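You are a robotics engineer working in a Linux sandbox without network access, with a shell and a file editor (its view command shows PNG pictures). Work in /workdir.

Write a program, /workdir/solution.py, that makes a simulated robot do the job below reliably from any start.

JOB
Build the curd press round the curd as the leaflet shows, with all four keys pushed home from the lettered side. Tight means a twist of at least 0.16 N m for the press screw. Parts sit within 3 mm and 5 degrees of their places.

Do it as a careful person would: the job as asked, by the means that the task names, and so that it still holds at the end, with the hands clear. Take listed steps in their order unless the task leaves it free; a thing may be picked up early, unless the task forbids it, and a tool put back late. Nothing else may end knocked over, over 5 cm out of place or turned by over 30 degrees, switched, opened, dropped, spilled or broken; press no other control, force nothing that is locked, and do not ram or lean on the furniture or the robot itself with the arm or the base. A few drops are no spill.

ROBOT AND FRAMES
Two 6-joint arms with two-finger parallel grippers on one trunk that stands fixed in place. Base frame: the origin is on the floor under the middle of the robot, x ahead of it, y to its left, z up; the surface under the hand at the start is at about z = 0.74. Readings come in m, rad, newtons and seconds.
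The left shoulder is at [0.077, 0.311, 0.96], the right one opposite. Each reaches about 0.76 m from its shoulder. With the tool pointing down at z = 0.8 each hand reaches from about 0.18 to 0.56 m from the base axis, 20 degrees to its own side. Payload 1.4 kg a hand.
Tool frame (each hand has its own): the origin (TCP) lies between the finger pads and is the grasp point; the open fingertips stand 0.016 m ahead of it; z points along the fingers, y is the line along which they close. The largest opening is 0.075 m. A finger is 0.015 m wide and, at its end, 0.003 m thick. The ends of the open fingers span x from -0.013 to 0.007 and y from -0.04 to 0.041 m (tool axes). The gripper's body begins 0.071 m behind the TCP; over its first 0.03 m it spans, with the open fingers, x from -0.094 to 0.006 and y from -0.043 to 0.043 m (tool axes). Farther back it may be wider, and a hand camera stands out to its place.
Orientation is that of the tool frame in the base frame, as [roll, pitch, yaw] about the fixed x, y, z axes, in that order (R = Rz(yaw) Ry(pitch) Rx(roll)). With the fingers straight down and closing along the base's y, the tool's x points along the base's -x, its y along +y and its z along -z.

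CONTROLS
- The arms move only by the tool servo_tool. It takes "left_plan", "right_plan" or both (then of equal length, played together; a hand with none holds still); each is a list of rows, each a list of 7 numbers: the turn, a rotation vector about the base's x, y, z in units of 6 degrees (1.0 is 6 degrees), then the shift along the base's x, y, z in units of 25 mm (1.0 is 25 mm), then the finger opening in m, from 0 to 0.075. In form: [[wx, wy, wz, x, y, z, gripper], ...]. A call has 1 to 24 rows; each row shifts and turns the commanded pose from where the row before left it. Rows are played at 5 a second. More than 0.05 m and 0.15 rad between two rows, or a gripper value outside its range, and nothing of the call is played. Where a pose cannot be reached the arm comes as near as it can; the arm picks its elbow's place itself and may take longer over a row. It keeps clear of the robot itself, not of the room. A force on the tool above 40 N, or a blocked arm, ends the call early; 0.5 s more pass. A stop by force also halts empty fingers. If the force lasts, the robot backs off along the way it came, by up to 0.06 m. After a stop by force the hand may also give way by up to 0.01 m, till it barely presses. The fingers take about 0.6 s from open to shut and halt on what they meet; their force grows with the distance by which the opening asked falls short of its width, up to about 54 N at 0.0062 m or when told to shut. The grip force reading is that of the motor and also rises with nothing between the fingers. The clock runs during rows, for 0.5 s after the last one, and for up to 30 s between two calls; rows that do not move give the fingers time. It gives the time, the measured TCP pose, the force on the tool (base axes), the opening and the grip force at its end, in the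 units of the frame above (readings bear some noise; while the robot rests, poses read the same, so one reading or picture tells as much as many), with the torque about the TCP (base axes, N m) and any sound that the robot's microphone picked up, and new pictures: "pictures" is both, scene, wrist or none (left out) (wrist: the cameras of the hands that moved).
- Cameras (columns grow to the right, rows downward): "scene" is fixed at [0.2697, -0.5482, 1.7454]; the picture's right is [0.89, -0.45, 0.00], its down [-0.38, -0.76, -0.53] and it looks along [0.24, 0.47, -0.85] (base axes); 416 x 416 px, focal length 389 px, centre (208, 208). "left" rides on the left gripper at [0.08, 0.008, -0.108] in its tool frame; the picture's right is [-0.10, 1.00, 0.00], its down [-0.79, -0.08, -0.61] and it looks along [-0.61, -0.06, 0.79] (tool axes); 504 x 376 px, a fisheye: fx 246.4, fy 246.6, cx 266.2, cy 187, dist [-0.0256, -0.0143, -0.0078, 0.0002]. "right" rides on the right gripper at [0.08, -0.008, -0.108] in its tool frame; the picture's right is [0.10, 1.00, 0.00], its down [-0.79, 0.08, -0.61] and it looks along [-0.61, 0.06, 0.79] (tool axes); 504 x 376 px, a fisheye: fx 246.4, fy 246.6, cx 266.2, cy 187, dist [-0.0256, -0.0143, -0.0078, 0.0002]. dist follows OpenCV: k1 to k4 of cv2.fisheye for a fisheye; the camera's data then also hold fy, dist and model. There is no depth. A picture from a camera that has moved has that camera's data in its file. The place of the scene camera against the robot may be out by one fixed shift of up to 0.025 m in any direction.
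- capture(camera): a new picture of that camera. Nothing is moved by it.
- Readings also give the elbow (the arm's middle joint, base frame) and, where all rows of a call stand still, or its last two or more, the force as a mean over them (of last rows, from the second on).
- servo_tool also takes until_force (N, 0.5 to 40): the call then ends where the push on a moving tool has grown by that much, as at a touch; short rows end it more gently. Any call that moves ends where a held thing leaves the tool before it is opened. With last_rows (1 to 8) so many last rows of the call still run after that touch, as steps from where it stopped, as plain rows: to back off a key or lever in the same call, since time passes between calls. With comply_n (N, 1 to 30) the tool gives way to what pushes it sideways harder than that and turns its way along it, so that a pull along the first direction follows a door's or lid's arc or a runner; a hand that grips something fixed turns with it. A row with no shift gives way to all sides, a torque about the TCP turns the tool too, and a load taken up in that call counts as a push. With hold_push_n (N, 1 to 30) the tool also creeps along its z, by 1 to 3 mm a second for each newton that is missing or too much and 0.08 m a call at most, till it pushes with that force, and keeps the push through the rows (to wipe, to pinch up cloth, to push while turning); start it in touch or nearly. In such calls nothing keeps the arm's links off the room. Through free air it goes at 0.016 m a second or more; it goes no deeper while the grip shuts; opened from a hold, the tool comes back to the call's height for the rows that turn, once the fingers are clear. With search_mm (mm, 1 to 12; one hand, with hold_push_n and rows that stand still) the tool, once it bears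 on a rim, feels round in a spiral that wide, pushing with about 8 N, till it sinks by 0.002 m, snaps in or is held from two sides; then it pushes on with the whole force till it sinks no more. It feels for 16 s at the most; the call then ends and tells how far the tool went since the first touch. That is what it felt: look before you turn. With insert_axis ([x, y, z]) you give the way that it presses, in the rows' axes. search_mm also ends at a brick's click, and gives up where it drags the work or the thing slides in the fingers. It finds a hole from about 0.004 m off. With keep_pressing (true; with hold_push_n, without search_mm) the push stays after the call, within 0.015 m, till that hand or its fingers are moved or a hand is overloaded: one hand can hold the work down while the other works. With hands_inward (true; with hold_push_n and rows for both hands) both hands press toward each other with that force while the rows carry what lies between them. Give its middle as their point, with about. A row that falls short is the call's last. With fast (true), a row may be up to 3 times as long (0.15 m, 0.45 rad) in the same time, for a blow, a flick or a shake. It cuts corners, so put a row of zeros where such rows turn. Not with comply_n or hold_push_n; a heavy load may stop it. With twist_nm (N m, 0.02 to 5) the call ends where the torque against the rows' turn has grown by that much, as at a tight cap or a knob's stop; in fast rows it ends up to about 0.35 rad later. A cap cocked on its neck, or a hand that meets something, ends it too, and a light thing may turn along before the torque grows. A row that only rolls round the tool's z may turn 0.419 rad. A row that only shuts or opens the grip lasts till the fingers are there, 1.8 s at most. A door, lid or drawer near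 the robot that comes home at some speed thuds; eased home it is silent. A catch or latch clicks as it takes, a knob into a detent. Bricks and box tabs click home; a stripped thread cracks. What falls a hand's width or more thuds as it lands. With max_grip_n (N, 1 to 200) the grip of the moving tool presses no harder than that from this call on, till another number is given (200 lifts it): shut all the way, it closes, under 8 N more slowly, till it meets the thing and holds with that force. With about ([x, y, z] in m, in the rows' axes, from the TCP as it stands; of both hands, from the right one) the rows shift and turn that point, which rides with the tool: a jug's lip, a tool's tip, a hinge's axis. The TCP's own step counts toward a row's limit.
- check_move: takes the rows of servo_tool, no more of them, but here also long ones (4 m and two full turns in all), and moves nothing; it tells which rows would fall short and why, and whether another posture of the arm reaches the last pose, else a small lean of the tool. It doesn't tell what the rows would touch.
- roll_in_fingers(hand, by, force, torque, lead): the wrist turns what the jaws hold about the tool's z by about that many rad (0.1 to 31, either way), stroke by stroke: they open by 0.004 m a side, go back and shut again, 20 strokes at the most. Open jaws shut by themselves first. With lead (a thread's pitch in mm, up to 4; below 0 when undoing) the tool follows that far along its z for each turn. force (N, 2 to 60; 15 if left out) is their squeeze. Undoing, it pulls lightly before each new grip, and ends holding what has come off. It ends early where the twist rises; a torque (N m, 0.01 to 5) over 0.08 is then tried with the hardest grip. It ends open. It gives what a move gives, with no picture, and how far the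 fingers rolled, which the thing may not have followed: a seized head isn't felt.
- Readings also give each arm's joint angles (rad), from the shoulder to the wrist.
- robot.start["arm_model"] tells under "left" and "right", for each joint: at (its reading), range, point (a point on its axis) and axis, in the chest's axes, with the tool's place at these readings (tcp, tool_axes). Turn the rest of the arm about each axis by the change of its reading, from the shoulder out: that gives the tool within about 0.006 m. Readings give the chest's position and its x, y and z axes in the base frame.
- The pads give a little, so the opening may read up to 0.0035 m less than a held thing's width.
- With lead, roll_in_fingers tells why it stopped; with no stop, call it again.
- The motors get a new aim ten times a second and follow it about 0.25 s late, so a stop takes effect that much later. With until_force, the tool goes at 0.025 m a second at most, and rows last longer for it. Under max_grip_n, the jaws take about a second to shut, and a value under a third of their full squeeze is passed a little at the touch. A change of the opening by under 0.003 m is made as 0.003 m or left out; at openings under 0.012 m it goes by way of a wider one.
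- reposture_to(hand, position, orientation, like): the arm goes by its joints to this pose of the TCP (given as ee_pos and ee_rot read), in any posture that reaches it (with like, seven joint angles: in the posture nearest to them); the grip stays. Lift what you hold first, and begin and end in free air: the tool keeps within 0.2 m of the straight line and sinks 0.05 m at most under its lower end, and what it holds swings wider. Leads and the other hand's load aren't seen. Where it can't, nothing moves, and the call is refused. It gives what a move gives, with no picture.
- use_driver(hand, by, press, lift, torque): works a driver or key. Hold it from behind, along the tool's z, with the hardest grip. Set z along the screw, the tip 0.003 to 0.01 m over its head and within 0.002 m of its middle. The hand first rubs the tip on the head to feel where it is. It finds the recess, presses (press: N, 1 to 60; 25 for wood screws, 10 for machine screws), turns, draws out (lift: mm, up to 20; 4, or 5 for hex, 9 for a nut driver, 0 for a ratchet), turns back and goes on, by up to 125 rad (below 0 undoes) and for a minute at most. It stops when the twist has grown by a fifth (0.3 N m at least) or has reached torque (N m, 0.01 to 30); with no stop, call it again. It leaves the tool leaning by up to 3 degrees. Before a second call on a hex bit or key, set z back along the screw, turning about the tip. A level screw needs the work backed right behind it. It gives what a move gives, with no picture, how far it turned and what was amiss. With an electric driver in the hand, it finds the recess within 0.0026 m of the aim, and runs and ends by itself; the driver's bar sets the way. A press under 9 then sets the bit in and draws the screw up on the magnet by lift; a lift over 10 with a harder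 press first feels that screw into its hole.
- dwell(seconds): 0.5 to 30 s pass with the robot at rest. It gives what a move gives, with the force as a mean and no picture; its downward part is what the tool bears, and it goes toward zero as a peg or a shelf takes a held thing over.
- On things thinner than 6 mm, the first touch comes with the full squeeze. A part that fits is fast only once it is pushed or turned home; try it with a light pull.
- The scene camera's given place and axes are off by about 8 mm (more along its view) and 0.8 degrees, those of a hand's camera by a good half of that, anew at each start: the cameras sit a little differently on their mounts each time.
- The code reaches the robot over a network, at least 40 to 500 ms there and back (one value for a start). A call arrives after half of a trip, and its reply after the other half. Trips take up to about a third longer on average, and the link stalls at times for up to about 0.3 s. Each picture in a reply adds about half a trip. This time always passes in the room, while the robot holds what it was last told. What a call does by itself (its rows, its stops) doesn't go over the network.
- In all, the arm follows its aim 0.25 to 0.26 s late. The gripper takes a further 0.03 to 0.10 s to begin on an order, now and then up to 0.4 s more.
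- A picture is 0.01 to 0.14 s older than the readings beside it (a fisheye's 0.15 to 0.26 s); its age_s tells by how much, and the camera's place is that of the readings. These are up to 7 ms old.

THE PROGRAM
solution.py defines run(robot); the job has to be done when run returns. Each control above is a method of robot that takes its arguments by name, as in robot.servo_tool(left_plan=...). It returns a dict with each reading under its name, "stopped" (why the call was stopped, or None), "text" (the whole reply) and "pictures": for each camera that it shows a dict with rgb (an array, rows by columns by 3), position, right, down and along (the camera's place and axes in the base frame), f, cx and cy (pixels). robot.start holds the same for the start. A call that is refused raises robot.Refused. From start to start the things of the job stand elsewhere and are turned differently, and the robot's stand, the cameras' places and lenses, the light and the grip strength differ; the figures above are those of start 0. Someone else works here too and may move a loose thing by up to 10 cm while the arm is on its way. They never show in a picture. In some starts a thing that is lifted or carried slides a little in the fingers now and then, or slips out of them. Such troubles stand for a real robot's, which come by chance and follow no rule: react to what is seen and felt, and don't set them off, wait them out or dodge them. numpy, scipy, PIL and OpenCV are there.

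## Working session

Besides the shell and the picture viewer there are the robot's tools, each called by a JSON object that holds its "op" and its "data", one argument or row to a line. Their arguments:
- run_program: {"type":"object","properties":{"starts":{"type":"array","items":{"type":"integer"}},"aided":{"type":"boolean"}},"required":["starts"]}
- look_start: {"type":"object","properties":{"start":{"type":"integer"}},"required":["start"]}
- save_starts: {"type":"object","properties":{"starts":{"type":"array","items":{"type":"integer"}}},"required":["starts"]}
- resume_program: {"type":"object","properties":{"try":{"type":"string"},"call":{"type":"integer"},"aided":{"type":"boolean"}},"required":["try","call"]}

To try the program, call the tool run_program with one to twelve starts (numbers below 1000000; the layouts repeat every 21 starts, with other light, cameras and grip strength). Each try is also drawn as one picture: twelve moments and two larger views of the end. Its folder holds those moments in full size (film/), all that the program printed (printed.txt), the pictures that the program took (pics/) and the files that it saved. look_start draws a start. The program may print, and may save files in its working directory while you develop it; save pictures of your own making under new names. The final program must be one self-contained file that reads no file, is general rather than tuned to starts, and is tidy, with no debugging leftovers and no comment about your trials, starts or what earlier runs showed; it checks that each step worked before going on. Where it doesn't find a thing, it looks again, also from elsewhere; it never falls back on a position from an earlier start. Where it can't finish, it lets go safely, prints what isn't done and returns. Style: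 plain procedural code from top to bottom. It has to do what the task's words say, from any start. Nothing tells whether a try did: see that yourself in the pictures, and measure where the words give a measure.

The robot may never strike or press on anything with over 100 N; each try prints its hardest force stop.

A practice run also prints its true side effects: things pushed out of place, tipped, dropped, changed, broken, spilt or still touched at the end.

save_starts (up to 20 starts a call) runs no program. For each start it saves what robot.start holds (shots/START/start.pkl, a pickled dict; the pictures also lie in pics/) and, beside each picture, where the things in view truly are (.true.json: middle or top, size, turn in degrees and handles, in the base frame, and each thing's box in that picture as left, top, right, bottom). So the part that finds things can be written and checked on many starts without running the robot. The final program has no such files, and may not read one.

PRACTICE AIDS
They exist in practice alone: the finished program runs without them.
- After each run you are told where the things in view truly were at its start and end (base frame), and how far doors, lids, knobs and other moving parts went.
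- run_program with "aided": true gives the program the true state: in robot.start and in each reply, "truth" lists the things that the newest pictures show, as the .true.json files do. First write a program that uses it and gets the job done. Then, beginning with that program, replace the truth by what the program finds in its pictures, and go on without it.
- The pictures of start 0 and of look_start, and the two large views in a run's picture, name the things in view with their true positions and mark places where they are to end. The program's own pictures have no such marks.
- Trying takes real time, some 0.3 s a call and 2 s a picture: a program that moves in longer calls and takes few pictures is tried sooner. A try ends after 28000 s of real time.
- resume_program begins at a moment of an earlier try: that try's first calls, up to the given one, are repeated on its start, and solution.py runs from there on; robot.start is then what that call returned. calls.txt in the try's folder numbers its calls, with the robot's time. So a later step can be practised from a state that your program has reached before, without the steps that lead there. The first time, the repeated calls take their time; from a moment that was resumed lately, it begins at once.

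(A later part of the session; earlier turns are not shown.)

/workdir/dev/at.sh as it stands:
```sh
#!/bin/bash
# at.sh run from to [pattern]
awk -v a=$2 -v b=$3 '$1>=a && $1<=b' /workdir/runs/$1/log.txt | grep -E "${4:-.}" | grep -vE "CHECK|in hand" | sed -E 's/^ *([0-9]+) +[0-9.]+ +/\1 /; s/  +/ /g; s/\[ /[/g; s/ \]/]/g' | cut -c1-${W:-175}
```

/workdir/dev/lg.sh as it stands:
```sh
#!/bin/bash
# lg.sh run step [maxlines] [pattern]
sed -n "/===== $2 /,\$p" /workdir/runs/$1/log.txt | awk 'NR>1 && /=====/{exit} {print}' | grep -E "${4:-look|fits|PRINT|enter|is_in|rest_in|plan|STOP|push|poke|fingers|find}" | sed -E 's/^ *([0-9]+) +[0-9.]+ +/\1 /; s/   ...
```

```bash
cd /workdir && W=200 dev/at.sh 023_start11 569 640 | head -110
```

```text
569 look l base 0.92/396/1 d0.4,0.0 | short 0.74/84/2 d0.8,0.8 T [-100.5 -8. 126.4] est [-99.4 -10.1 126.9] tilt 92 yaw 0.0
569 is_in True foot [-0.7 -0.3 0.3] rot [-1.2 -1. -0.6]
569 fits True foot [-0.7 -0.3 0.3] rot [-1.2 -1. -0.6] [] -> foot [-0.7 -0.3 0.3] rot [-1.2 -1. -0.6]
569 ===== 17 screw
569 plan screw right -0.02 direct pt [0. 0. 57.] lean 14 skew 0 seat [421. -6. 889.]
570 move r at [374. -446. 860.] len 408 err [2.3 -2.4 1.6] w 23.0
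571 look r screw 0.86/308/7 d2.8,3.3 T d[-15. -6. 3.] tilt 0 yaw -14.0
572 move r at [379. -447. 833.] len 28 err [1.1 0.5 1.2] w 23.0
573 look r screw 0.84/268/4 d0.8,1.1 T d[-15. -6. 2.] tilt 0 yaw -14.0
574 move r at [380. -447. 815.] len 19 err [-0.7 2. 0.3] w 23.0
575 move r at [380. -447. 813.] len 2 err [-1.3 2. -1.] w 23.0
576 move r at [380. -447. 814.] len 3 err [-1.1 1.8 -0.7] w 23.0
577 move r at [379. -448. 814.] len 2 err [-2.2 0.8 -0.8] w 23.0
578 fingers r 0.0 -> 13.4 F 56.6 moved [0.4 -0.4 0.3]
579 move r at [378. -449. 838.] len 25 err [-0.9 -0. -1.2] w 13.4
580 look r screw 0.72/175/0 d0.2,1.1 T d[-15. -6. 2.] tilt 0 yaw -14.0
580 plan screw right -0.01 direct pt [1.43 -0.03 56.28] lean 16 skew 0 seat [421. -6. 889.]
581 move r at [412. -7. 987.] len 468 err [1.9 -0.4 -1.5] w 13.4
582 move l at [410. 77. 883.] len 233 err [-2.2 -0.5 0.3] w 74.5
583 look r base 0.75/214/1 d0.5,0.1 | screw 0.68/175/1 d0.5,0.3 T [-3.3 -3.9 172.5] est [-1.4 -2.3 169.9] tilt 8 yaw 46.0
584 look l base 0.88/621/1 d0.4,0.1 | screw 0.55/390/7 d1.8,0.6 T?
585 move r at [412. -5. 981.] len 11 err [0.1 0.6 4.] w 13.4
586 look r base 0.77/211/1 d0.5,0.1 | screw 0.71/176/0 d0.1,0.2 T?
587 look l base 0.88/618/1 d0.1,0.0 | screw 0.56/356/1 d0.2,0.1 T?
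588 move r at [412. -5. 976.] len 4 err [0.6 0.3 -0.9] w 13.4
589 look r base 0.75/220/1 d0.1,0.0 | screw 0.68/177/1 d0.2,0.4 T?
590 look l base 0.88/618/1 d0.1,0.0 | screw 0.62/349/2 d0.2,0.4 T?
591 set_toe 2 foot [0.1 -0.4 9.2] rot [-0.4 -7.7 0.1] toe [0.2 -0.5 8.2] F [-0. -0. -0.8]
592 enter 2 foot [-2.7 -1. 7.3] rot [0.2 -7.4 0.1] toe [-2.6 -1. 6.4] F [-1.1 0. -1.]
593 enter 2 foot [-4.7 -6.6 3.2] rot [-1.4 1. 0.1] F [-0. -0. -1.5]
594 TEXT heard: thud, thud
594 rest_in 2 foot [-5.5 -7.2 0.2] rot [-1.6 1.4 -0.1] F [0. -0. -1.5]
595 look r base 0.63/332/2 d5.5,3.1 | side b 0.73/276/16 d3.4,2.1 | short ! 0.04/113/0 d0.0,0.0 | short ! 0.10/222/2 d0.0,0.0 | screw 0.50/111/11 d8.2,2.6 T?
596 look l base 0.84/643/3 d1.2,0.2 | screw 0.68/239/5 d2.9,0.4 T?
596 is_in True foot [1.1 -1. -10.3] rot [-1. -0.5 -0.6]
597 fingers r 23.0 -> 23.3 F 0.1 moved [1.5 -0.4 0.3]
598 move r at [405. -18. 996.] len 45 err [-0.9 -0.6 -1.9] w 23.3
599 look r base 0.63/310/2 d1.1,0.2 | short ! 0.04/101/0 d0.0,0.0 | short ! 0.04/177/0 d0.0,0.0 | screw 0.85/301/4 d1.8,2.1 T?
600 look l base 0.86/627/1 d0.0,0.1 | screw 0.68/336/3 d0.6,0.9 T?
600 is_in True foot [1.2 -0.3 -0.6] rot [-1.8 -0.6 0.6]
600 fits True foot [1.2 -0.3 -0.6] rot [-1.8 -0.6 0.6] [] -> foot [1.2 -0.3 -0.6] rot [-1.8 -0.6 0.6]
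600 ===== recheck long key
600 EXAMINE
601 move r at [456. -183. 820.] len 247 err [1.1 1.4 1.2] w 74.7
602 move l at [545. 52. 869.] len 133 err [3.3 1.1 3.9] w 74.5
603 look r base 0.80/290/1 d1.2,0.2 | long k 0.68/101/0 d0.6,0.2 T [98.6 -35.8 -18.4] est [100.9 -32.9 -17.9] tilt 90 yaw 1.0
604 look l base 0.88/332/1 d0.6,0.1 | screw! 0.36/61/0 d0.0,0.0 | long k! 0.94/6/0 d0.0,0.0 T [98.6 -35.7 -18.4] est [100.9 -32.9 -17.9] tilt 90 yaw 1.0
604 recheck foot [0.9 -0.9 1.6] rot [0.8 -2. -0.]
604 ===== recheck long key
604 EXAMINE
605 move r at [319. -149. 805.] len 139 err [-2.5 -1.6 -2.1] w 74.7
606 move l at [208. 41. 903.] len 336 err [-2.7 0.3 -2.6] w 74.5
607 look r base 0.88/468/1 d0.3,0.1 | long k 0.90/98/1 d0.6,0.4 T [-101.9 -29.4 -18.3] est [-100.4 -32.1 -17.7] tilt 90 yaw 0.0
608 look l base 0.91/535/0 d0.3,0.0 | short ! 0.36/140/2 d0.0,0.0 | long k 0.89/55/0 d0.2,0.1 T [-101.9 -29.3 -18.3] est [-100.5 -32. -17.8] tilt 90 yaw 0.0
608 recheck foot [-0.6 0. 1.9] rot [1. 0.8 0.2]
608 ===== recheck short key
608 EXAMINE
610 move r at [529. -1. 986.] len 311 err [0.9 0.9 0.2] w 74.7
611 move l at [437. 113. 920.] len 244 err [-3.3 -0.5 1.5] w 74.5
612 look r base 0.94/485/1 d0.7,0.1 | short ! 0.25/163/2 d0.0,0.0 T [5.3 -116.6 -36.] est [100.7 -10.1 126.7] tilt 90 yaw -149.0
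613 look l base 0.91/598/1 d0.4,0.1 | short ! 0.30/72/8 d0.0,0.0 T [5.3 -116.6 -36.1] est [100.7 -10.1 126.7] tilt 90 yaw -149.0
613 EXAMINE
614 move r at [501. -72. 966.] len 76 err [0.2 1.4 -0.6] w 74.7
615 move l at [368. 48. 980.] len 113 err [-1.1 -0.3 -1.3] w 74.5
616 look r base 0.89/109/1 d1.2,0.2 | short ! 0.29/110/11 d0.0,0.0 T [5.3 -116.6 -36.1] est [100.7 -10.1 126.7] tilt 90 yaw -149.0
617 look l base 0.93/565/0 d0.5,0.0 | side b! 0.32/143/5 d0.0,0.0 | short ! 0.40/170/1 d0.0,0.0 | short ! 0.30/73/20 d0.0,0.0 T [5.3 -116.6 -36.1] est [100.7 -10.1 126.7] tilt 90 yaw -149.0
617 EXAMINE
618 move r at [568. -85. 979.] len 66 err [1.9 2.4 0.9] w 74.7
619 move l at [371. -97. 1002.] len 147 err [-0.7 0.4 -2.] w 74.5
620 look r base 0.95/161/0 d0.5,0.1 | uprigh! 0.42/114/5 d0.0,0.0 | short ! 0.20/158/1 d0.0,0.0 T [5.3 -116.6 -36.2] est [100.7 -10.1 126.7] tilt 90 yaw -149.0
621 look l base 0.87/374/0 d0.2,0.0 | short ! 0.23/127/1 d0.0,0.0 | short 0.30/79/4 d15.0,1.5 T [5.3 -116.6 -36.2] est [101.9 1. 136.7] tilt 90 yaw -149.0
621 recheck foot [-0.9 -11.2 10.6] rot [-1.8 -0.6 0.6]
621 ===== recheck short key
621 EXAMINE
622 move l at [381. -7. 980.] len 93 err [-1.7 1.3 2.1] w 74.5
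623 look r base 0.95/172/0 d0.1,0.0 | uprigh! 0.40/88/1 d0.0,0.0 | short ! 0.28/204/17 d0.0,0.0 | short ! 0.00/0/0 d0.0,0.0 T [5.3 -116.6 -36.2] est [-100. -10.1 127.] tilt 90 yaw -149.0
624 look l base 0.94/462/0 d0.3,0.0 | short ! 0.16/97/8 d0.0,0.0 | short ! 0.22/166/1 d0.0,0.0 T [5.3 -116.6 -36.2] est [-100. -10.1 127.] tilt 90 yaw -149.0
624 EXAMINE
625 move l at [302. 3. 961.] len 85 err [3.8 -0.1 -3.] w 74.5
626 look r base 0.95/172/0 d0.2,0.0 | uprigh! 0.40/88/1 d0.0,0.0 | short ! 0.17/190/4 d0.0,0.0 | short ! 0.00/0/0 d0.0,0.0 T [5.3 -116.6 -36.2] est [-100. -10.1 127.] tilt 90 yaw -149.0
627 look l base 0.91/515/0 d0.2,0.0 | short ! 0.27/166/19 d0.0,0.0 T [5.3 -116.6 -36.2] est [-100. -10.1 127.] tilt 90 yaw -149.0
627 EXAMINE
628 move r at [297. -116. 907.] len 282 err [0.9 -1.9 1.3] w 74.7
629 move l at [381. -57. 1017.] len 116 err [-1.3 -0.7 -1.2] w 74.5
630 look r base 0.84/319/0 d0.4,0.1 | short ! 0.31/115/5 d0.0,0.0 T [5.3 -116.6 -36.2] est [-100. -10.1 127.] tilt 90 yaw -149.0
631 look l base 0.84/404/1 d0.3,0.2 | short ! 0.14/96/7 d0.0,0.0 | short ! 0.26/132/1 d0.0,0.0 T [5.3 -116.6 -36.1] est [-100. -10.1 127.] tilt 90 yaw -149.0
631 ===== 17 short key
632 move l at [405. 124. 1000.] len 183 err [1. 0.3 2.6] w 74.5
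633 look l left t 0.90/330/4 d1.8,0.2 | right 0.82/123/4 d2.7,0.2 | base 0.74/511/3 d0.7,0.2 T [5.3 -116.6 -36.3] est [-100. -10.1 127.] tilt 90 yaw -149.0
633 find short key False 0.0 False
634 move l at [329. 289. 970.] len 186 err [-0.3 -2.3 1.] w 74.5
635 look l base 0.90/386/1 d0.5,0.0 T [5.3 -116.6 -36.3] est [-100. -10.1 127.] tilt 90 yaw -149.0
635 find short key False 0.0 False
636 move l at [366. 315. 997.] len 51 err [0.3 1.1 -0.7] w 74.5
637 look l base 0.89/470/1 d0.5,0.0 T [5.3 -116.6 -36.3] est [-100. -10.1 127.] tilt 90 yaw -149.0
637 find short key False 0.0 False
638 move l at [499. 398. 985.] len 156 err [0.5 1.6 -1.5] w 74.5
639 look l base 0.90/65/1 d0.6,0.1 T [5.3 -116.6 -36.3] est [-100. -10.1 127.] tilt 90 yaw -149.0
639 find short key False 0.0 False
640 move r at [425. -151. 998.] len 162 err [-0.8 0.7 -1.1] w 74.7
```

View /workdir/runs/023_start11/film.png

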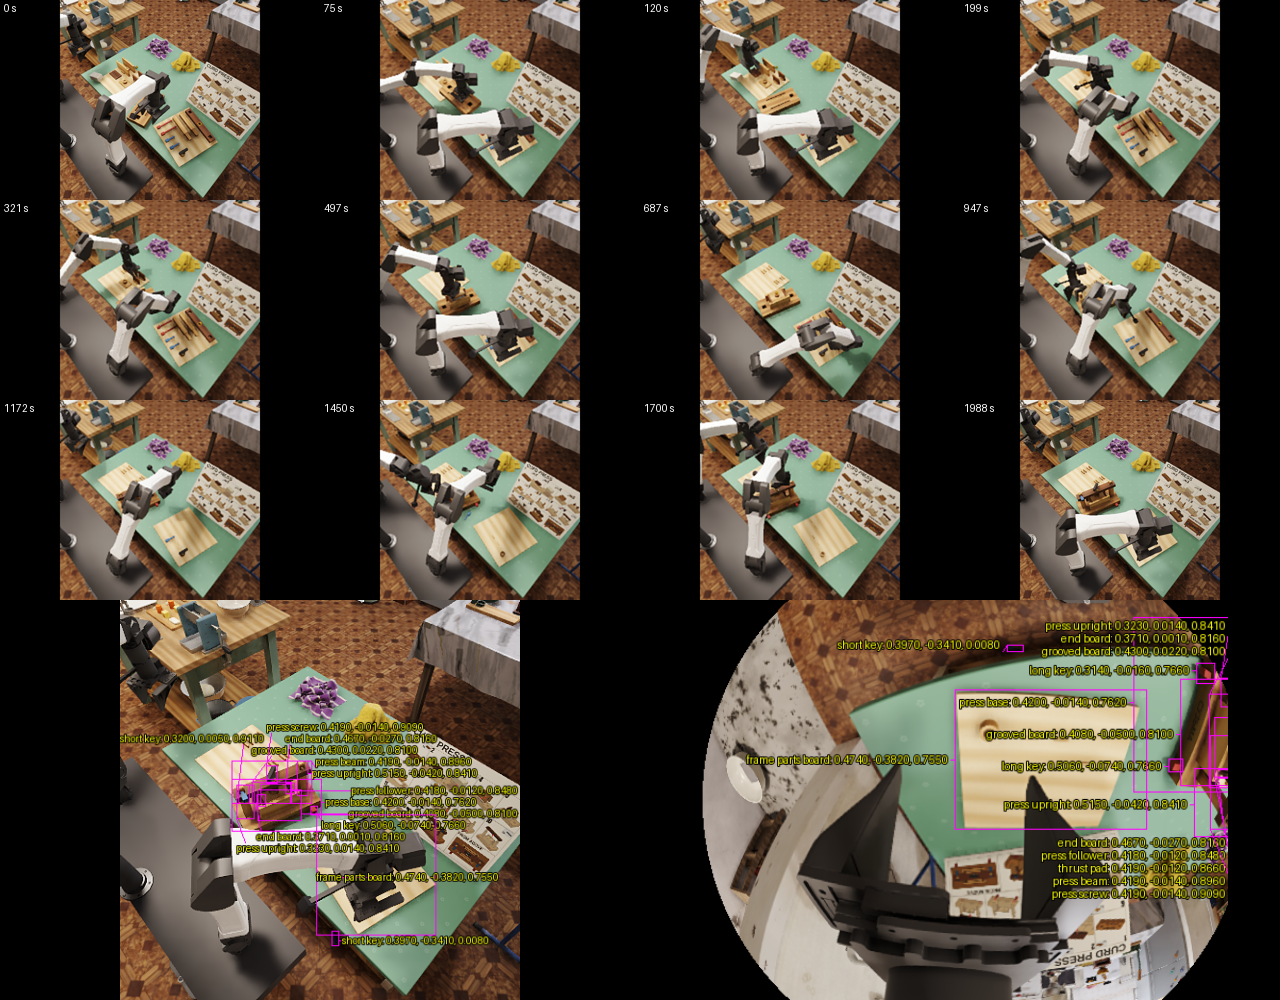

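```bash
cd /workdir && for s in 2 3 6 10 11 12 13 14 15 16 17; do echo "#### $s"; dev/lg.sh 023_start$s "17 screw" 14 "set_toe|enter|rest_in|is_in|TEXT|PRINT|fits|push" | cut -c1-120; done
```

```text
#### 2
#### 3
#### 6
#### 10
#### 11
#### 12
#### 13
#### 14
#### 15
#### 16
#### 17
```

```bash
cd /workdir && cat src/c_parts.py src/j_move.py
```

```text
def key_shape(shank):
    """A key along y, from the shoulder of its head; the tip is tapered."""
    taper = [((4 * a, shank - 5, 4 * b), (2.2 * a, shank, 2.2 * b)) for a in BOTH for b in BOTH]
    return shape([block(16, 22, -8, 8, y=-11), block(8, shank - 5, -4, 4, y=(shank - 5) / 2), block(4.4, 5, -2.2, 2.2, y=shank - 2.5)],
                 lines=taper, skip=[block(9, 4.9, -5, 5, y=shank - 5 + 2.45)], fillet=1)


def square(size, z):
    return [((a * size / 2, b * size / 2, z), (-b * size / 2, a * size / 2, z)) for a in BOTH for b in BOTH]


BASE = shape([block(270, 130, -40, 0)],
             [block(26.6, 26.6, -32, 1, x=100 * s) for s in BOTH] + [block(140.6, 14.4, -12, 1, y=37.4 * s) for s in BOTH]
             + [block(89, 58, -3, 1)] + [block(9, 110, -23.2, -14.2, x=100 * s, y=-20) for s in BOTH], step=4)
PLATE = shape([block(88, 57, 0, 11)], [block(3, 70, 8, 12, x=12.1 * (i - 2.5)) for i in range(6)])
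PLATE.weights[(np.abs(PLATE.points[:, :2]) < np.array([43, 28]) * MM).all(1)] *= 0.3
CURD = shape([block(84, 54, 0, 40)], skip=[block(9, 9, z - 4.5, z + 4.5, 42 * a, 27 * b) for a in BOTH for b in BOTH for z in (0, 40)], fillet=4)
SIDE_BOARD = shape([block(140, 14, 0, 74)], [block(10.8, 10, -1, 75, x=50 * s, y=7) for s in BOTH])
END_BOARD = shape([block(9.8, 70, 0, 62)], fillet=1.5)
FOLLOWER = shape([block(88, 59, 0, 10)], rounds=[(0, 0, 16, 10, 31), (0, 0, 9.3, 31, 31)])
PAD = shape([], rounds=[(0, 0, 9, 0, 19)], fillet=1.6)
UPRIGHT = shape([block(26, 26, 0, 132.5), block(18, 18, 132.5, 174), block(12, 12, 174, 178)],
                [block(9, 40, z - 4.5, z + 4.5) for z in (13, 159.5)], skip=[block(20, 20, 173.9, 177.9)])
LONG_KEY = key_shape(88)
SHORT_KEY = key_shape(42)
BEAM = shape([block(250, 40, 0, 22)], [block(19, 19, -1, 23, x=100 * s) for s in BOTH], [(0, 0, 7.9, 22, 22)], square(22, 22), step=3)
SCREW = shape([block(56, 13.4, 46, 64)], rounds=[(0, 0, 7.1, 0, 37.5), (0, 0, 12, 37.5, 46)], fillet=2)
HOLDER = shape([], rounds=[(0, 0, 14, 0, 20), (0, 0, 7.8, 20, 20)])
TRAYS = {"left": shape([block(276.6, 291.3, -10, 0)], step=5), "right": shape([block(283, 288.6, -10, 0)], step=5)}
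CLEATS = {"left": [block(26, 32, 0, 12, x, y) for x in (56.3, 111.3) for y in (65, -90.5)],
          "right": [block(6, 22, 0, 4, x, y) for x, y in ((-32, 114.6), (-32, 64.6), (-76, 14.6), (-76, -35.4))]}

FLAT = np.eye(3)
ON_SIDE = rx(90 * DEG)
ALONG_X = rz(-90 * DEG)


def kind(form, colour, *rests):
    """rests: the ways a part may lie, each as its orientation, the heights of its outlines in mm and its period in degrees."""
    return SimpleNamespace(form=form, colour=colour, rests=rests)


KINDS = {
    "left tray": kind(TRAYS["left"], "pale", (rz(-30 * DEG), [5], 60)),
    "right tray": kind(TRAYS["right"], "pale", (rz(-30 * DEG), [5], 60)),
    "base": kind(BASE, "oak", (FLAT, [40], 180)),
    "beam": kind(BEAM, "walnut", (FLAT, [21], 180)),
    "long key": kind(LONG_KEY, "red", (FLAT, [11], 360)),
    "short key": kind(SHORT_KEY, "blue", (FLAT, [11], 360)),
    "curd": kind(CURD, "white", (FLAT, [39], 180)),
    "plate": kind(PLATE, "walnut", (FLAT, [7.9], 180)),
    "side board": kind(SIDE_BOARD, "oak", (FLAT, [73], 360)),
    "end board": kind(END_BOARD, "walnut", (FLAT, [61], 180)),
    "upright": kind(UPRIGHT, "oak", (ON_SIDE @ rz(90 * DEG), [21], 360)),
    "follower": kind(FOLLOWER, "oak", (FLAT, [9, 30], 180)),
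    "holder": kind(HOLDER, "oak", (FLAT, [19], 1)),
    "screw": kind(SCREW, "black", (ON_SIDE, [11], 360), (FLAT, [62], 180)),
    "pad": kind(PAD, "brass", (FLAT, [18], 1), (ON_SIDE, [9], 180))}

# The racks and rests of the trays: what each is made for, where (mm) and how turned.
RACKS = {
    "left": [(name, (x, y, 0), R) for name, y, R in (("side board", 65, ALONG_X), ("end board", -90.5, FLAT)) for x in (56.3, 111.3)],
    "right": [("long key", (-108, y, 8), ALONG_X) for y in (114.6, 64.6)] + [("short key", (-108, y, 8), ALONG_X) for y in (14.6, -35.4)]
    + [("upright", (x, 124.4, 13), ON_SIDE @ rz(90 * DEG)) for x in (0, 52)] + [("holder", (-87.4, -98.8, 0), FLAT)]}


# ---------------------------------------------------------------- moving the soft arms

ROW_UNITS = np.repeat([6 * DEG, 25 * MM], 3)
WEIGHTS = {"base": 9.5, "plate": 0.3, "curd": 1.9, "side board": 0.9, "end board": 0.3, "follower": 0.4, "pad": 0.4,
           "upright": 0.7, "long key": 0.1, "beam": 1.4, "short key": 0.1, "screw": 0.8}


def give(arm, q, force, point):
    """How far the joints yield when the tool exerts a force at a point of its own frame."""
    axes, points, T = chain(arm.side, q)
    return (np.cross(axes, carry(T, point)[..., None, :] - points) * force[..., None, :]).sum(-1) / JOINT_STIFFNESS


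def burden(arm, q):
    """How far the joints yield to the weight of what the hand holds."""
    if arm.held is None:
        return 0 * q
    return give(arm, q, WEIGHTS[arm.held.name] * Z, carry(arm.held.local, middle_of(arm.held.form)))


def lose(thing, why):
    thing.lost = True
    raise Trouble(why)


def send(arm, commands, **options):
    """Have the robot play commanded postures, one a row, and see that the hand still has what it held."""
    T = chain(arm.side, np.vstack([arm.command, commands]))[2]
    steps = gap(T[:-1], T[1:])
    parts = np.maximum(norm(steps[:, :3]) / 0.149, norm(steps[:, 3:]) / 0.049).astype(int) + 1
    rows = [[*map(float, step / ROW_UNITS), float(arm.opening)] for step in np.repeat(steps / parts[:, None], parts, 0)]
    for first in range(0, len(rows), 24):
        try:
            reply = job.robot.servo_tool(**{arm.name + "_plan": rows[first:first + 24]}, **options)
        except job.robot.Refused as refusal:
            raise Trouble(f"a move of the {arm.name} arm was refused: {refusal}") from refusal
        ended = reply["stopped"] or "out of reach" in reply["text"]
        if ended:
            break
    arm.command = None if ended else commands[-1]
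    take_readings(reply)
    thing = arm.held
    if thing is not None and (arm.width < 0.55 * arm.grip_width - 1 * MM or "left the tool" in (reply["stopped"] or "")):
        arm.held = thing.seat = None
        lay(thing, pose_of(thing))
        lose(thing, f"the {thing.name} slipped out of the fingers")
    if reply["stopped"]:
        raise Trouble(f"the {arm.name} arm was stopped: {reply['stopped']}")
    if "meet the other arm" in reply["text"]:
        job.in_the_way, job.berth = other_arm(arm), job.berth + 15 * MM
        raise Trouble(f"the other arm is in the way of the {arm.name} one")


def drive(arm, postures, efforts, **options):
    """Command postures, the first being the present one, so that the joints get there with the efforts in spite of their sticking."""
    wanted, commands = postures + efforts, []
    arm.slack = np.clip((arm.command - wanted[0]) / JOINT_STICKING, -1, 1)
    for q, step in zip(wanted[1:], np.diff(wanted, axis=0)):
        arm.slack = np.clip(arm.slack + step / 0.0008, -1, 1)
        commands.append(q + arm.slack * JOINT_STICKING)
    send(arm, commands + commands[-1:], **options)


def follow(arm, path, pace=1.0):
    """Go through free air along postures, starting and stopping gently; a part of the miss at the end is put down to the command."""
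    T = chain(arm.side, path)[2]
    steps = gap(T[:-1], T[1:])
    along = np.r_[0, np.cumsum(np.maximum(norm(steps[:, :3]) / 0.14, norm(steps[:, 3:]) / 0.042) / pace + 1e-9)]
    marks = np.linspace(0, along[-1], int(along[-1] / 20) + 2)
    for start, end in zip(marks, marks[1:]):
        ramp = np.arange(1, int(end - start) + 4)
        speeds = np.minimum(np.minimum(ramp, ramp[::-1]), 3)
        ticks = start + (end - start) * np.cumsum(speeds) / speeds.sum()
        postures = np.vstack([arm.q, np.column_stack([np.interp(ticks, along, joint) for joint in path.T])])
        drive(arm, postures, burden(arm, postures))
        miss = norm(tool_at(arm, arm.q)[:3, 3] - tool_at(arm, postures[-1])[:3, 3])
        meant, reached, commanded = chain(arm.side, np.array([postures[-1], arm.q, arm.command]))[2]
        corrected = joints_for(arm.side, nudged(commanded, np.interp(miss / MM, (2, 6, 20), (0.25, 0.8, 0.3)) * gap(meant, reached)))
        arm.command = corrected if np.isfinite(corrected).all() else arm.q
        if miss > 20 * MM:
            raise Trouble(f"the {arm.name} arm is held up")


def reachable(arm, T):
    q = posture(arm, T)
    if leeway(q).min() < -0.02:
        raise Trouble(f"the {arm.name} arm cannot reach far enough")
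    return q


def glide(arm, T, pace=0.35):
    """Take the tool straight to T."""
    reachable(arm, T)
    path = posture(arm, between(pose_of(arm), T, 12))
    follow(arm, path[np.isfinite(path).all(1)], pace)


def land(arm, T):
    """glide, and again while the tool has come to rest too far off and is not blocked; how far off it is in the end."""
    miss = np.inf
    for _ in range(4):
        glide(arm, T)
        miss, before = norm((pose_of(arm) - T)[:3, 3]), miss
        if miss < 1.8 * MM or (miss > 0.8 * before and before > 4 * MM):
            break
    return miss


def set_fingers(arm, opening, **options):
    arm.opening = opening
    send(arm, [arm.command], **options)


def rest_pose(arm):
    return frame([0.29, 0.45 * arm.side, 1.0], aim(20 * arm.side, 5))


def go_along(arm, path, opening):
    if path is None:
        raise Trouble(f"the {arm.name} arm finds no free way")
    arm.opening = opening
    follow(arm, path, 1.0 if arm.held is None else 0.75)


def park(arm):
    """Send an arm to its rest; if the other one bars the way, that goes to its own rest first."""
    def way_home(arm):
        return route(arm, reachable(arm, rest_pose(arm)), arm.width)

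    other, path = other_arm(arm), way_home(arm)
    if path is None:
        go_along(other, way_home(other), other.opening)
        path = way_home(arm)
    go_along(arm, path, arm.opening)


def make_way(arm, postures):
    """Send the other arm to its rest if it is near where this one is going."""
    other = other_arm(arm)
    if arm_gap(arm, postures, arm_solids(other, other.q, other.width)).min() < 5 * MM:
        park(other)


def travel(arm, T, opening=None):
    """Take the tool to T round all that is in the way."""
    goal, opening = reachable(arm, T), arm.opening if opening is None else opening
    make_way(arm, goal[None])
    path = route(arm, goal, max(opening, arm.width))
    if path is None:
        park(other_arm(arm))
        path = route(arm, goal, max(opening, arm.width))
    if path is None:
        park(arm)
        path = route(arm, goal, max(opening, arm.width))
    go_along(arm, path, opening)


# ---------------------------------------------------------------- looking

def vantages():
    """Camera poses all round the origin that have it in a part of the picture which the fingers leave free."""
    bearing, height, distance, roll, aside = np.array(list(itertools.product(
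        range(0, 360, 20), (22, 35, 48, 62, 78), (0.17, 0.22, 0.29), range(-90, 91, 30), (-30, 0, 30)))).T
    sight = rz(bearing * DEG) @ ry(-(90 + height) * DEG) @ rz(-90 * DEG)
    return frame(-sight[:, :, 2] * distance[:, None], sight @ rz(roll * DEG) @ rx(-18 * DEG) @ ry(aside * DEG))


VANTAGES = vantages()


def best_view(arm, points, slant, screens=()):
    """The cost and the tool pose of the best look at points; slant gives the cost of each direction to look from."""
    cameras = shifted(VANTAGES, points.mean(0))
    tools = cameras @ inv(arm.camera.local)
    q, solids = posture(arm, tools), obstacles()
    live = leeway(q) > 0.08
    offsets = VANTAGES[live, :3, 3]
    cost = norm(offsets) / 0.15 + slant(unit(offsets)) + 0.12 * norm(q[live] - arm.q) + 2 * np.maximum(0.25 - leeway(q[live]), 0)
    eyes, which = np.unique(cameras[live, :3, 3].round(5), axis=0, return_inverse=True)
    starts, ends, hidden = np.repeat(eyes, len(points), 0), np.tile(points, (len(eyes), 1)), False
    for form, T in solids + list(screens):
        hidden = hidden | hidden_by(form.boxes, carry(inv(T), starts), carry(inv(T), ends), -1 * MM)
    cost += 4 * np.reshape(hidden, (len(eyes), len(points))).mean(1)[which.ravel()]
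    order = np.argsort(cost)
    for some in np.split(order, range(60, len(order), 60)):
        free = (arm_room(arm, q[live][some], WIDE, solids) > 19 * MM) & (arm_gap(arm, q[live][some], screens) > -5 * MM)
        if free.any():
            return cost[some[free.argmax()]], tools[live][some[free.argmax()]]
    return np.inf, None


def watch(arm, points, slant, screens):
    """Take an arm's camera to the best look at points that it can get to while the other arm stays where it is."""
    _, T = best_view(arm, points, slant, screens)
    path = None if T is None else route(arm, posture(arm, T), WIDE)
    try:
        go_along(arm, path, WIDE)
    except Trouble:
        job.in_the_way = None


def look(arm, *things):
    """Take a picture and learn from it where the things are; which of them it showed."""
    age_wobble(other_arm(arm))
    take_view(arm, job.robot.capture(camera=arm.name)["pictures"][arm.name])
    get_bearings(arm.view)
    return [thing for thing in things if is_known(thing) and track(arm.view, thing)]


def slide_of(thing, turns, shifts):
    """The covariance of a held thing's turning about the finger pads and sliding between them."""
    M = lever(thing.local[:3, 3] - PAD_POINT * Z)
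    return M @ spread(turns, shifts) @ M.T


def buried(thing, T):
    """Whether a part at T would reach farther into the press than it does in its seat."""
    if thing.seat is None or thing.seat.on is None:
        return False
    press = [(part.form, pose_of(part)) for part in (job.base, *job.built)]
    there, seated = clearance(carry(np.array([T, seat_pose(thing.seat)]), thing.form.points), 0, press)
    return there < min(seated, 0) - 2 * MM


def track(view, thing):
    """observe, allowing for the thing having slid in the fingers or been nudged if the picture fits that clearly better."""
    found = sighting(view, thing)
    if (found.score < 0.8 or found.strain > 20) and found.length > 30 and thing not in (*job.trays, *job.built):
        kept = job.covariance.copy()
        if thing.parent in job.arms:
            loosen(thing, slide_of(thing, [1, 7, 1], [5, 0.7, 5]))
        else:
            loosen(thing, spread(4, 4) if thing.seat and thing.seat.on else spread([3, 3, 5], [6, 6, 2.5]))
        other = sighting(view, thing)
        sound = not buried(thing, other.pose) and (thing is not job.base or (other.score > 0.65 and other.length > 400))
        margin = 0.25 if thing.parent in job.trays else 0.1
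        if other.score - 0.004 * other.strain > found.score - 0.004 * found.strain + margin and credible(other) and sound:
            found = other
        else:
            job.covariance = kept
    if credible(found):
        learn(*found.lesson)
    return credible(found)


def lookouts(arm, scatter):
    """Four tool poses from which an arm's camera overlooks its side of the table; with scatter, new ones each time."""
    poses = []
    for usual in ((0.42, 0.15, 1.0, -40, 20), (0.36, 0.33, 0.99, 0, 5), (0.48, 0.35, 0.98, 5, 25), (0.31, 0.33, 0.97, 0, 0)):
        x, y, z, yaw, lean = (usual + scatter * job.chance.uniform(-1, 1, (20, 5)) * (0.03, 0.05, 0.01, 15, 6)).T
        T = frame(np.column_stack([x, y * arm.side, z]), aim(yaw * arm.side, lean))
        poses.append(T[np.minimum(leeway(posture(arm, T)), 0.1).argmax()])
    return poses


def view_from(arm, T):
    travel(arm, T, WIDE if arm.held is None else None)
    look(arm, *(thing for thing in (*job.trays, job.base) if not thing.lost))
    return keep_view(arm)


def seek(thing):
    """Search for a thing: from above the side of the table where it last was, then from above the other."""
    last = frame([0.42, 0.33 * thing.side, TRAY]) if thing.local is None else pose_of(thing)
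    for arm in sorted(job.arms, key=lambda arm: (arm.held is not None, -arm.side * last[1, 3])):
        views = []
        for T in sorted(lookouts(arm, 1), key=lambda T: norm(T[:2, 3] - last[:2, 3])):
            views.append(view_from(arm, T))
            if find(thing, views, side_region(arm, inner=-0.15), 0.55 if len(views) < 4 else 0.37):
                thing.confirmed = norm(carry(pose_of(thing), middle_of(thing.form)) - carry(last, middle_of(thing.form))) < 12 * MM
                if thing is job.base and thing.local[:3, 0] @ last[:3, 0] < 0:
                    thing.local = thing.local @ frame(R=rz(np.pi))
                return True
    raise Trouble(f"the {thing.name} is nowhere to be seen")
```

```bash
cd /workdir && for s in 2 3 6 10 11 12 13 14 15 16 17; do echo "#### $s"; dev/lg.sh 023_start$s "1[67] screw" 14 "set_toe|enter|rest_in|is_in|TEXT|PRINT|fits|push" | cut -c1-120; done; grep -n "===== 17" runs/023_start*/log.txt | head -3; sed -n "/===== 17 screw /,\$p" runs/023_start2/log.txt | head -3
```

```text
#### 2
#### 3
#### 6
#### 10
#### 11
#### 12
#### 13
#### 14
#### 15
#### 16
#### 17
runs/023_start10/log.txt:913: 681 1555.7 ===== 17 screw
runs/023_start11/log.txt:768: 569 1263.0 ===== 17 screw
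runs/023_start11/log.txt:858: 631 1462.9 ===== 17 short key
```

```bash
cd /workdir && for s in 2 3 6 10 11 12 13 14 15 16 17; do echo "#### $s"; dev/lg.sh 023_start$s 17 12 "set_toe|enter|rest_in|is_in|TEXT|PRINT|push" | cut -c1-105; done
```

```text
#### 2
614 set_toe 2 foot [1.1 0.6 2.2] rot [0. -0.3 -0.2] toe [1.1 0.6 2.2] F [0. 0. 0.]
615 push 1 foot [1.1 0.6 2.2] rot [0. -0.3 -0.2] toe [1.1 0.6 2.2] F [0. 0. 0.]
616 push 7 foot [-2.9 -1.3 -2.7] rot [-0. 0.6 -0.1] toe [-2.9 -1.3 -2.7] F [0. 0. -1.5]
617 rest_in 2 foot [-3. -1.3 -3.9] rot [-0. 0.9 0.] toe [-3. -1.3 -3.9] F [0. 0. -1.5]
627 PRINT Trying again: the fingers do not get round the screw
638 PRINT Trying again: the fingers do not get round the screw
643 PRINT Trying again: the screw is not where it was
659 set_toe 2 foot [0.8 -0. 0.6] rot [-0.1 0.1 -0.] toe [0.8 -0. 0.6] F [0. 0. 0.]
660 rest_in 2 foot [0.4 0.1 0.] rot [-0. -0.1 -0.] toe [0.4 0.1 0.] F [0. 0. -1.5]
677 set_toe 2 foot [0.1 -0.8 3.] rot [0.2 -0.2 0.] toe [0.1 -0.8 3.] F [0. 0. 0.]
678 push 1 foot [-0.3 -0.6 1.1] rot [0.2 -0.2 0.] toe [-0.3 -0.6 1.1] F [0. 0. 0.]
679 rest_in 2 foot [-0.5 -0.4 1.] rot [0. 0.2 0.1] toe [-0.5 -0.4 1.] F [0. 0. -1.5]
#### 3
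654 set_toe 2 foot [0.6 0.2 1.7] rot [0. -0.1 -0.3] toe [0.6 0.2 1.7] F [0. 0. 0.]
655 rest_in 2 foot [0.8 0.1 -1.6] rot [-0. -0.2 -0.2] toe [0.8 0.1 -1.6] F [0. 0. -1.5]
676 set_toe 2 foot [0.3 -1. 11.4] rot [-0.4 -7.4 -0.1] toe [0.3 -1. 10.5] F [-0. -0. -0.8]
677 enter 2 foot [-1.4 -1.2 8.9] rot [-0.2 -7.2 0.2] toe [-1.3 -1.2 8.1] F [-1.1 0. -1.]
678 enter 2 foot [-4.2 -2.3 1.3] rot [-1.1 1.2 0.5] F [-0. -0. -1.5]
679 rest_in 2 foot [-4.1 -1.7 1.4] rot [-0.9 1.1 0.4] F [0. -0. -1.5]
681 is_in True foot [-0.1 -0.8 -10.] rot [-1.4 1. 2.7]
685 is_in True foot [0.2 -0.9 -0.4] rot [-1. 0. 2.5]
#### 6
689 set_toe 2 foot [-0.3 -0.2 12.6] rot [0.2 7.7 0.2] toe [-0.4 -0.2 11.7] F [-0. -0. -0.8]
690 enter 2 foot [1.8 -0.1 8.] rot [0.2 7.4 0.1] toe [1.7 -0.1 7.1] F [1.1 -0. -1.]
691 enter 2 foot [1.8 1.4 -0.1] rot [1. -0.6 0.2] F [-0. -0. -1.5]
692 rest_in 2 foot [0.2 1.4 -0.1] rot [1. -0.6 0.1] F [0. 0. -1.5]
694 is_in True foot [-0.1 0.2 -10.2] rot [1. -0.9 0.]
698 is_in True foot [-0.3 -0.1 -0.9] rot [0.5 -0.4 0.4]
#### 10
691 PRINT Trying again: the screw slipped out of the fingers
710 set_toe 2 foot [-1.3 -0.8 1.6] rot [0.2 0.4 -0.] toe [-1.3 -0.8 1.6] F [0. 0. 0.]
711 rest_in 2 foot [-0.3 -2.4 0.2] rot [-0.3 0.2 -0.2] toe [-0.3 -2.4 0.2] F [0. 0. -1.5]
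717 PRINT Trying again: the screw lies otherwise than was thought
724 PRINT Trying again: the fingers do not get round the screw
729 PRINT Trying again: the screw is not where it was
748 set_toe 2 foot [-2.9 -2.2 19.8] rot [-0.8 8.4 -0.1] toe [-2.9 -2.2 18.8] F [0. -0. -0.8]
749 enter 2 foot [1.9 0.7 9.7] rot [0.7 6.9 0.4] toe [1.8 0.7 8.8] F [1.1 -0. -1.]
750 enter 2 foot [4.7 1.2 1.4] rot [0.9 -1.3 0.4] F [0. -0. -1.5]
751 rest_in 2 foot [3.5 1. 1.1] rot [0.9 -1.2 0.3] F [-0. 0. -1.5]
753 is_in True foot [0.8 -0.7 -10.3] rot [-0.1 -0.3 0.7]
757 is_in True foot [0.2 -0.7 -0.1] rot [-0.5 -0.6 0.4]
#### 11
591 set_toe 2 foot [0.1 -0.4 9.2] rot [-0.4 -7.7 0.1] toe [0.2 -0.5 8.2] F [-0. -0. -0.8]
592 enter 2 foot [-2.7 -1. 7.3] rot [0.2 -7.4 0.1] toe [-2.6 -1. 6.4] F [-1.1 0. -1.]
593 enter 2 foot [-4.7 -6.6 3.2] rot [-1.4 1. 0.1] F [-0. -0. -1.5]
594 TEXT heard: thud, thud
594 rest_in 2 foot [-5.5 -7.2 0.2] rot [-1.6 1.4 -0.1] F [0. -0. -1.5]
596 is_in True foot [1.1 -1. -10.3] rot [-1. -0.5 -0.6]
600 is_in True foot [1.2 -0.3 -0.6] rot [-1.8 -0.6 0.6]
#### 12
746 set_toe 2 foot [1.2 0.8 2.3] rot [-0.1 -0.2 0.2] toe [1.2 0.8 2.3] F [0. 0. 0.]
747 push 1 foot [1.2 0.8 2.4] rot [-0.1 -0.3 0.2] toe [1.2 0.8 2.4] F [0. 0. 0.]
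748 push 7 foot [0.4 1.8 0.1] rot [0.2 -0.2 0.2] toe [0.4 1.8 0.1] F [0. 0. -1.5]
749 rest_in 2 foot [0.4 1.7 -0.5] rot [0.2 -0.1 0.2] toe [0.4 1.7 -0.5] F [0. 0. -1.5]
772 set_toe 2 foot [2.7 1.4 17.5] rot [0.2 -8.5 0.2] toe [2.8 1.4 16.5] F [0. -0. -0.8]
773 enter 2 foot [-2.7 -1.3 7.6] rot [-0.9 -6.8 0.4] toe [-2.6 -1.3 6.8] F [-1.1 0. -1.]
774 enter 2 foot [0.1 -2.8 0.2] rot [-1. -0.6 0.2] F [0. -0. -1.5]
775 rest_in 2 foot [1.4 -2.8 0.1] rot [-0.9 -0.6 -0.2] F [0. -0. -1.5]
777 is_in True foot [1.1 -0.2 -10.6] rot [-0.4 -1.2 0.]
781 is_in True foot [-0.3 -0.4 -0.2] rot [-1.9 -0.1 9.1]
#### 13
571 PRINT Trying again: the screw is not where it was
594 set_toe 2 foot [-0.4 0.3 12.3] rot [0.3 7.2 0.3] toe [-0.5 0.3 11.4] F [0. -0. -0.8]
595 enter 2 foot [1.6 2.2 5.7] rot [0.7 6.8 0.6] toe [1.6 2.3 4.9] F [1.1 -0. -1.]
596 enter 2 foot [-2.2 1.6 1.6] rot [0.8 1.7 0.5] F [0. -0. -1.5]
597 rest_in 2 foot [-2.5 2.2 1.6] rot [0.8 1.7 0.5] F [-0. 0. -1.5]
599 is_in True foot [-3.2 -0.4 -10.8] rot [-2. 3.3 -1.1]
603 is_in True foot [1.9 -1.3 -0.4] rot [0.5 -0.4 -6.4]
#### 14
592 set_toe 2 foot [-0.1 0.9 12.9] rot [0.3 7.8 0.3] toe [-0.1 1. 12.] F [-0. -0. -0.8]
593 enter 2 foot [3.5 1.8 6.2] rot [0.5 7.1 0.7] toe [3.5 1.8 5.4] F [1.1 0. -1.]
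594 PRINT Trying again: the screw slipped out of the fingers
595 PRINT Trying again: the right arm is held up
611 PRINT Trying again: the screw is nowhere to be seen
627 PRINT Trying again: the screw is nowhere to be seen
643 PRINT Trying again: the screw is nowhere to be seen
659 PRINT Trying again: the screw is nowhere to be seen
659 PRINT The press is not finished: the screw could not be put in its place. Not in place: screw. The sc
#### 15
615 set_toe 2 foot [-2.2 -0.9 18.5] rot [-0.5 8.3 0.2] toe [-2.3 -0.9 17.5] F [0. -0. -0.8]
616 enter 2 foot [1.9 1.8 7.8] rot [0.8 6.9 0.1] toe [1.9 1.9 7.] F [1.1 -0. -1.]
617 enter 2 foot [1.4 3.4 -0.] rot [1.1 -0.6 -0.2] F [0. -0. -1.5]
618 rest_in 2 foot [-0.3 4.2 0.1] rot [1.3 -0.6 -0.4] F [-0. 0. -1.5]
620 is_in True foot [0.2 0.2 -10.3] rot [-0.3 -0.7 0.2]
624 is_in True foot [0.4 -0.3 0.2] rot [0.4 -0.2 -3.3]
#### 16
620 set_toe 2 foot [5.1 -0.6 18.7] rot [0.3 -8.7 -0.2] toe [5.2 -0.6 17.6] F [0. -0. -0.8]
621 enter 2 foot [-1.1 -2.7 9.4] rot [-0.6 -7.5 0.3] toe [-1. -2.7 8.5] F [-1.1 0. -1.]
622 enter 2 foot [-2.3 -4.8 0.7] rot [-1.9 -0.1 0.5] F [0. -0. -1.5]
623 rest_in 2 foot [-1. -5.8 0.4] rot [-1.9 -0.1 0.5] F [0. -0. -1.5]
625 is_in True foot [0.7 -2.4 -10.6] rot [-1. -1.8 0.6]
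629 is_in True foot [1.1 -0.9 -1.1] rot [-1.1 -0.2 -1.]
#### 17
595 PRINT Trying again: the fingers missed the screw
612 set_toe 2 foot [-1.2 1.1 1.1] rot [0.1 0.1 -0.1] toe [-1.2 1.1 1.1] F [0. 0. 0.]
613 rest_in 2 foot [-1.3 0.7 -2.2] rot [0.1 0.1 0.] toe [-1.3 0.7 -2.2] F [0. 0. -1.5]
634 set_toe 2 foot [-3.5 -0.3 19.3] rot [0.1 8.6 -0.1] toe [-3.6 -0.3 18.3] F [-0. 0. -0.8]
635 enter 2 foot [3.1 -1.4 11.6] rot [-0.6 7. 0.1] toe [3. -1.4 10.8] F [1.1 0. -1.]
636 enter 2 foot [0.7 -1.8 4.6] rot [-1.1 -0.7 0.4] F [-0. 0. -1.5]
637 rest_in 2 foot [1.2 -3.3 0.7] rot [-1.4 -0.8 0.1] F [0. 0. -1.5]
639 is_in True foot [0.1 0. -9.5] rot [-0.4 -0.1 1.2]
643 is_in True foot [-0.3 0.2 -0.3] rot [-0.8 0.1 0.9]
```

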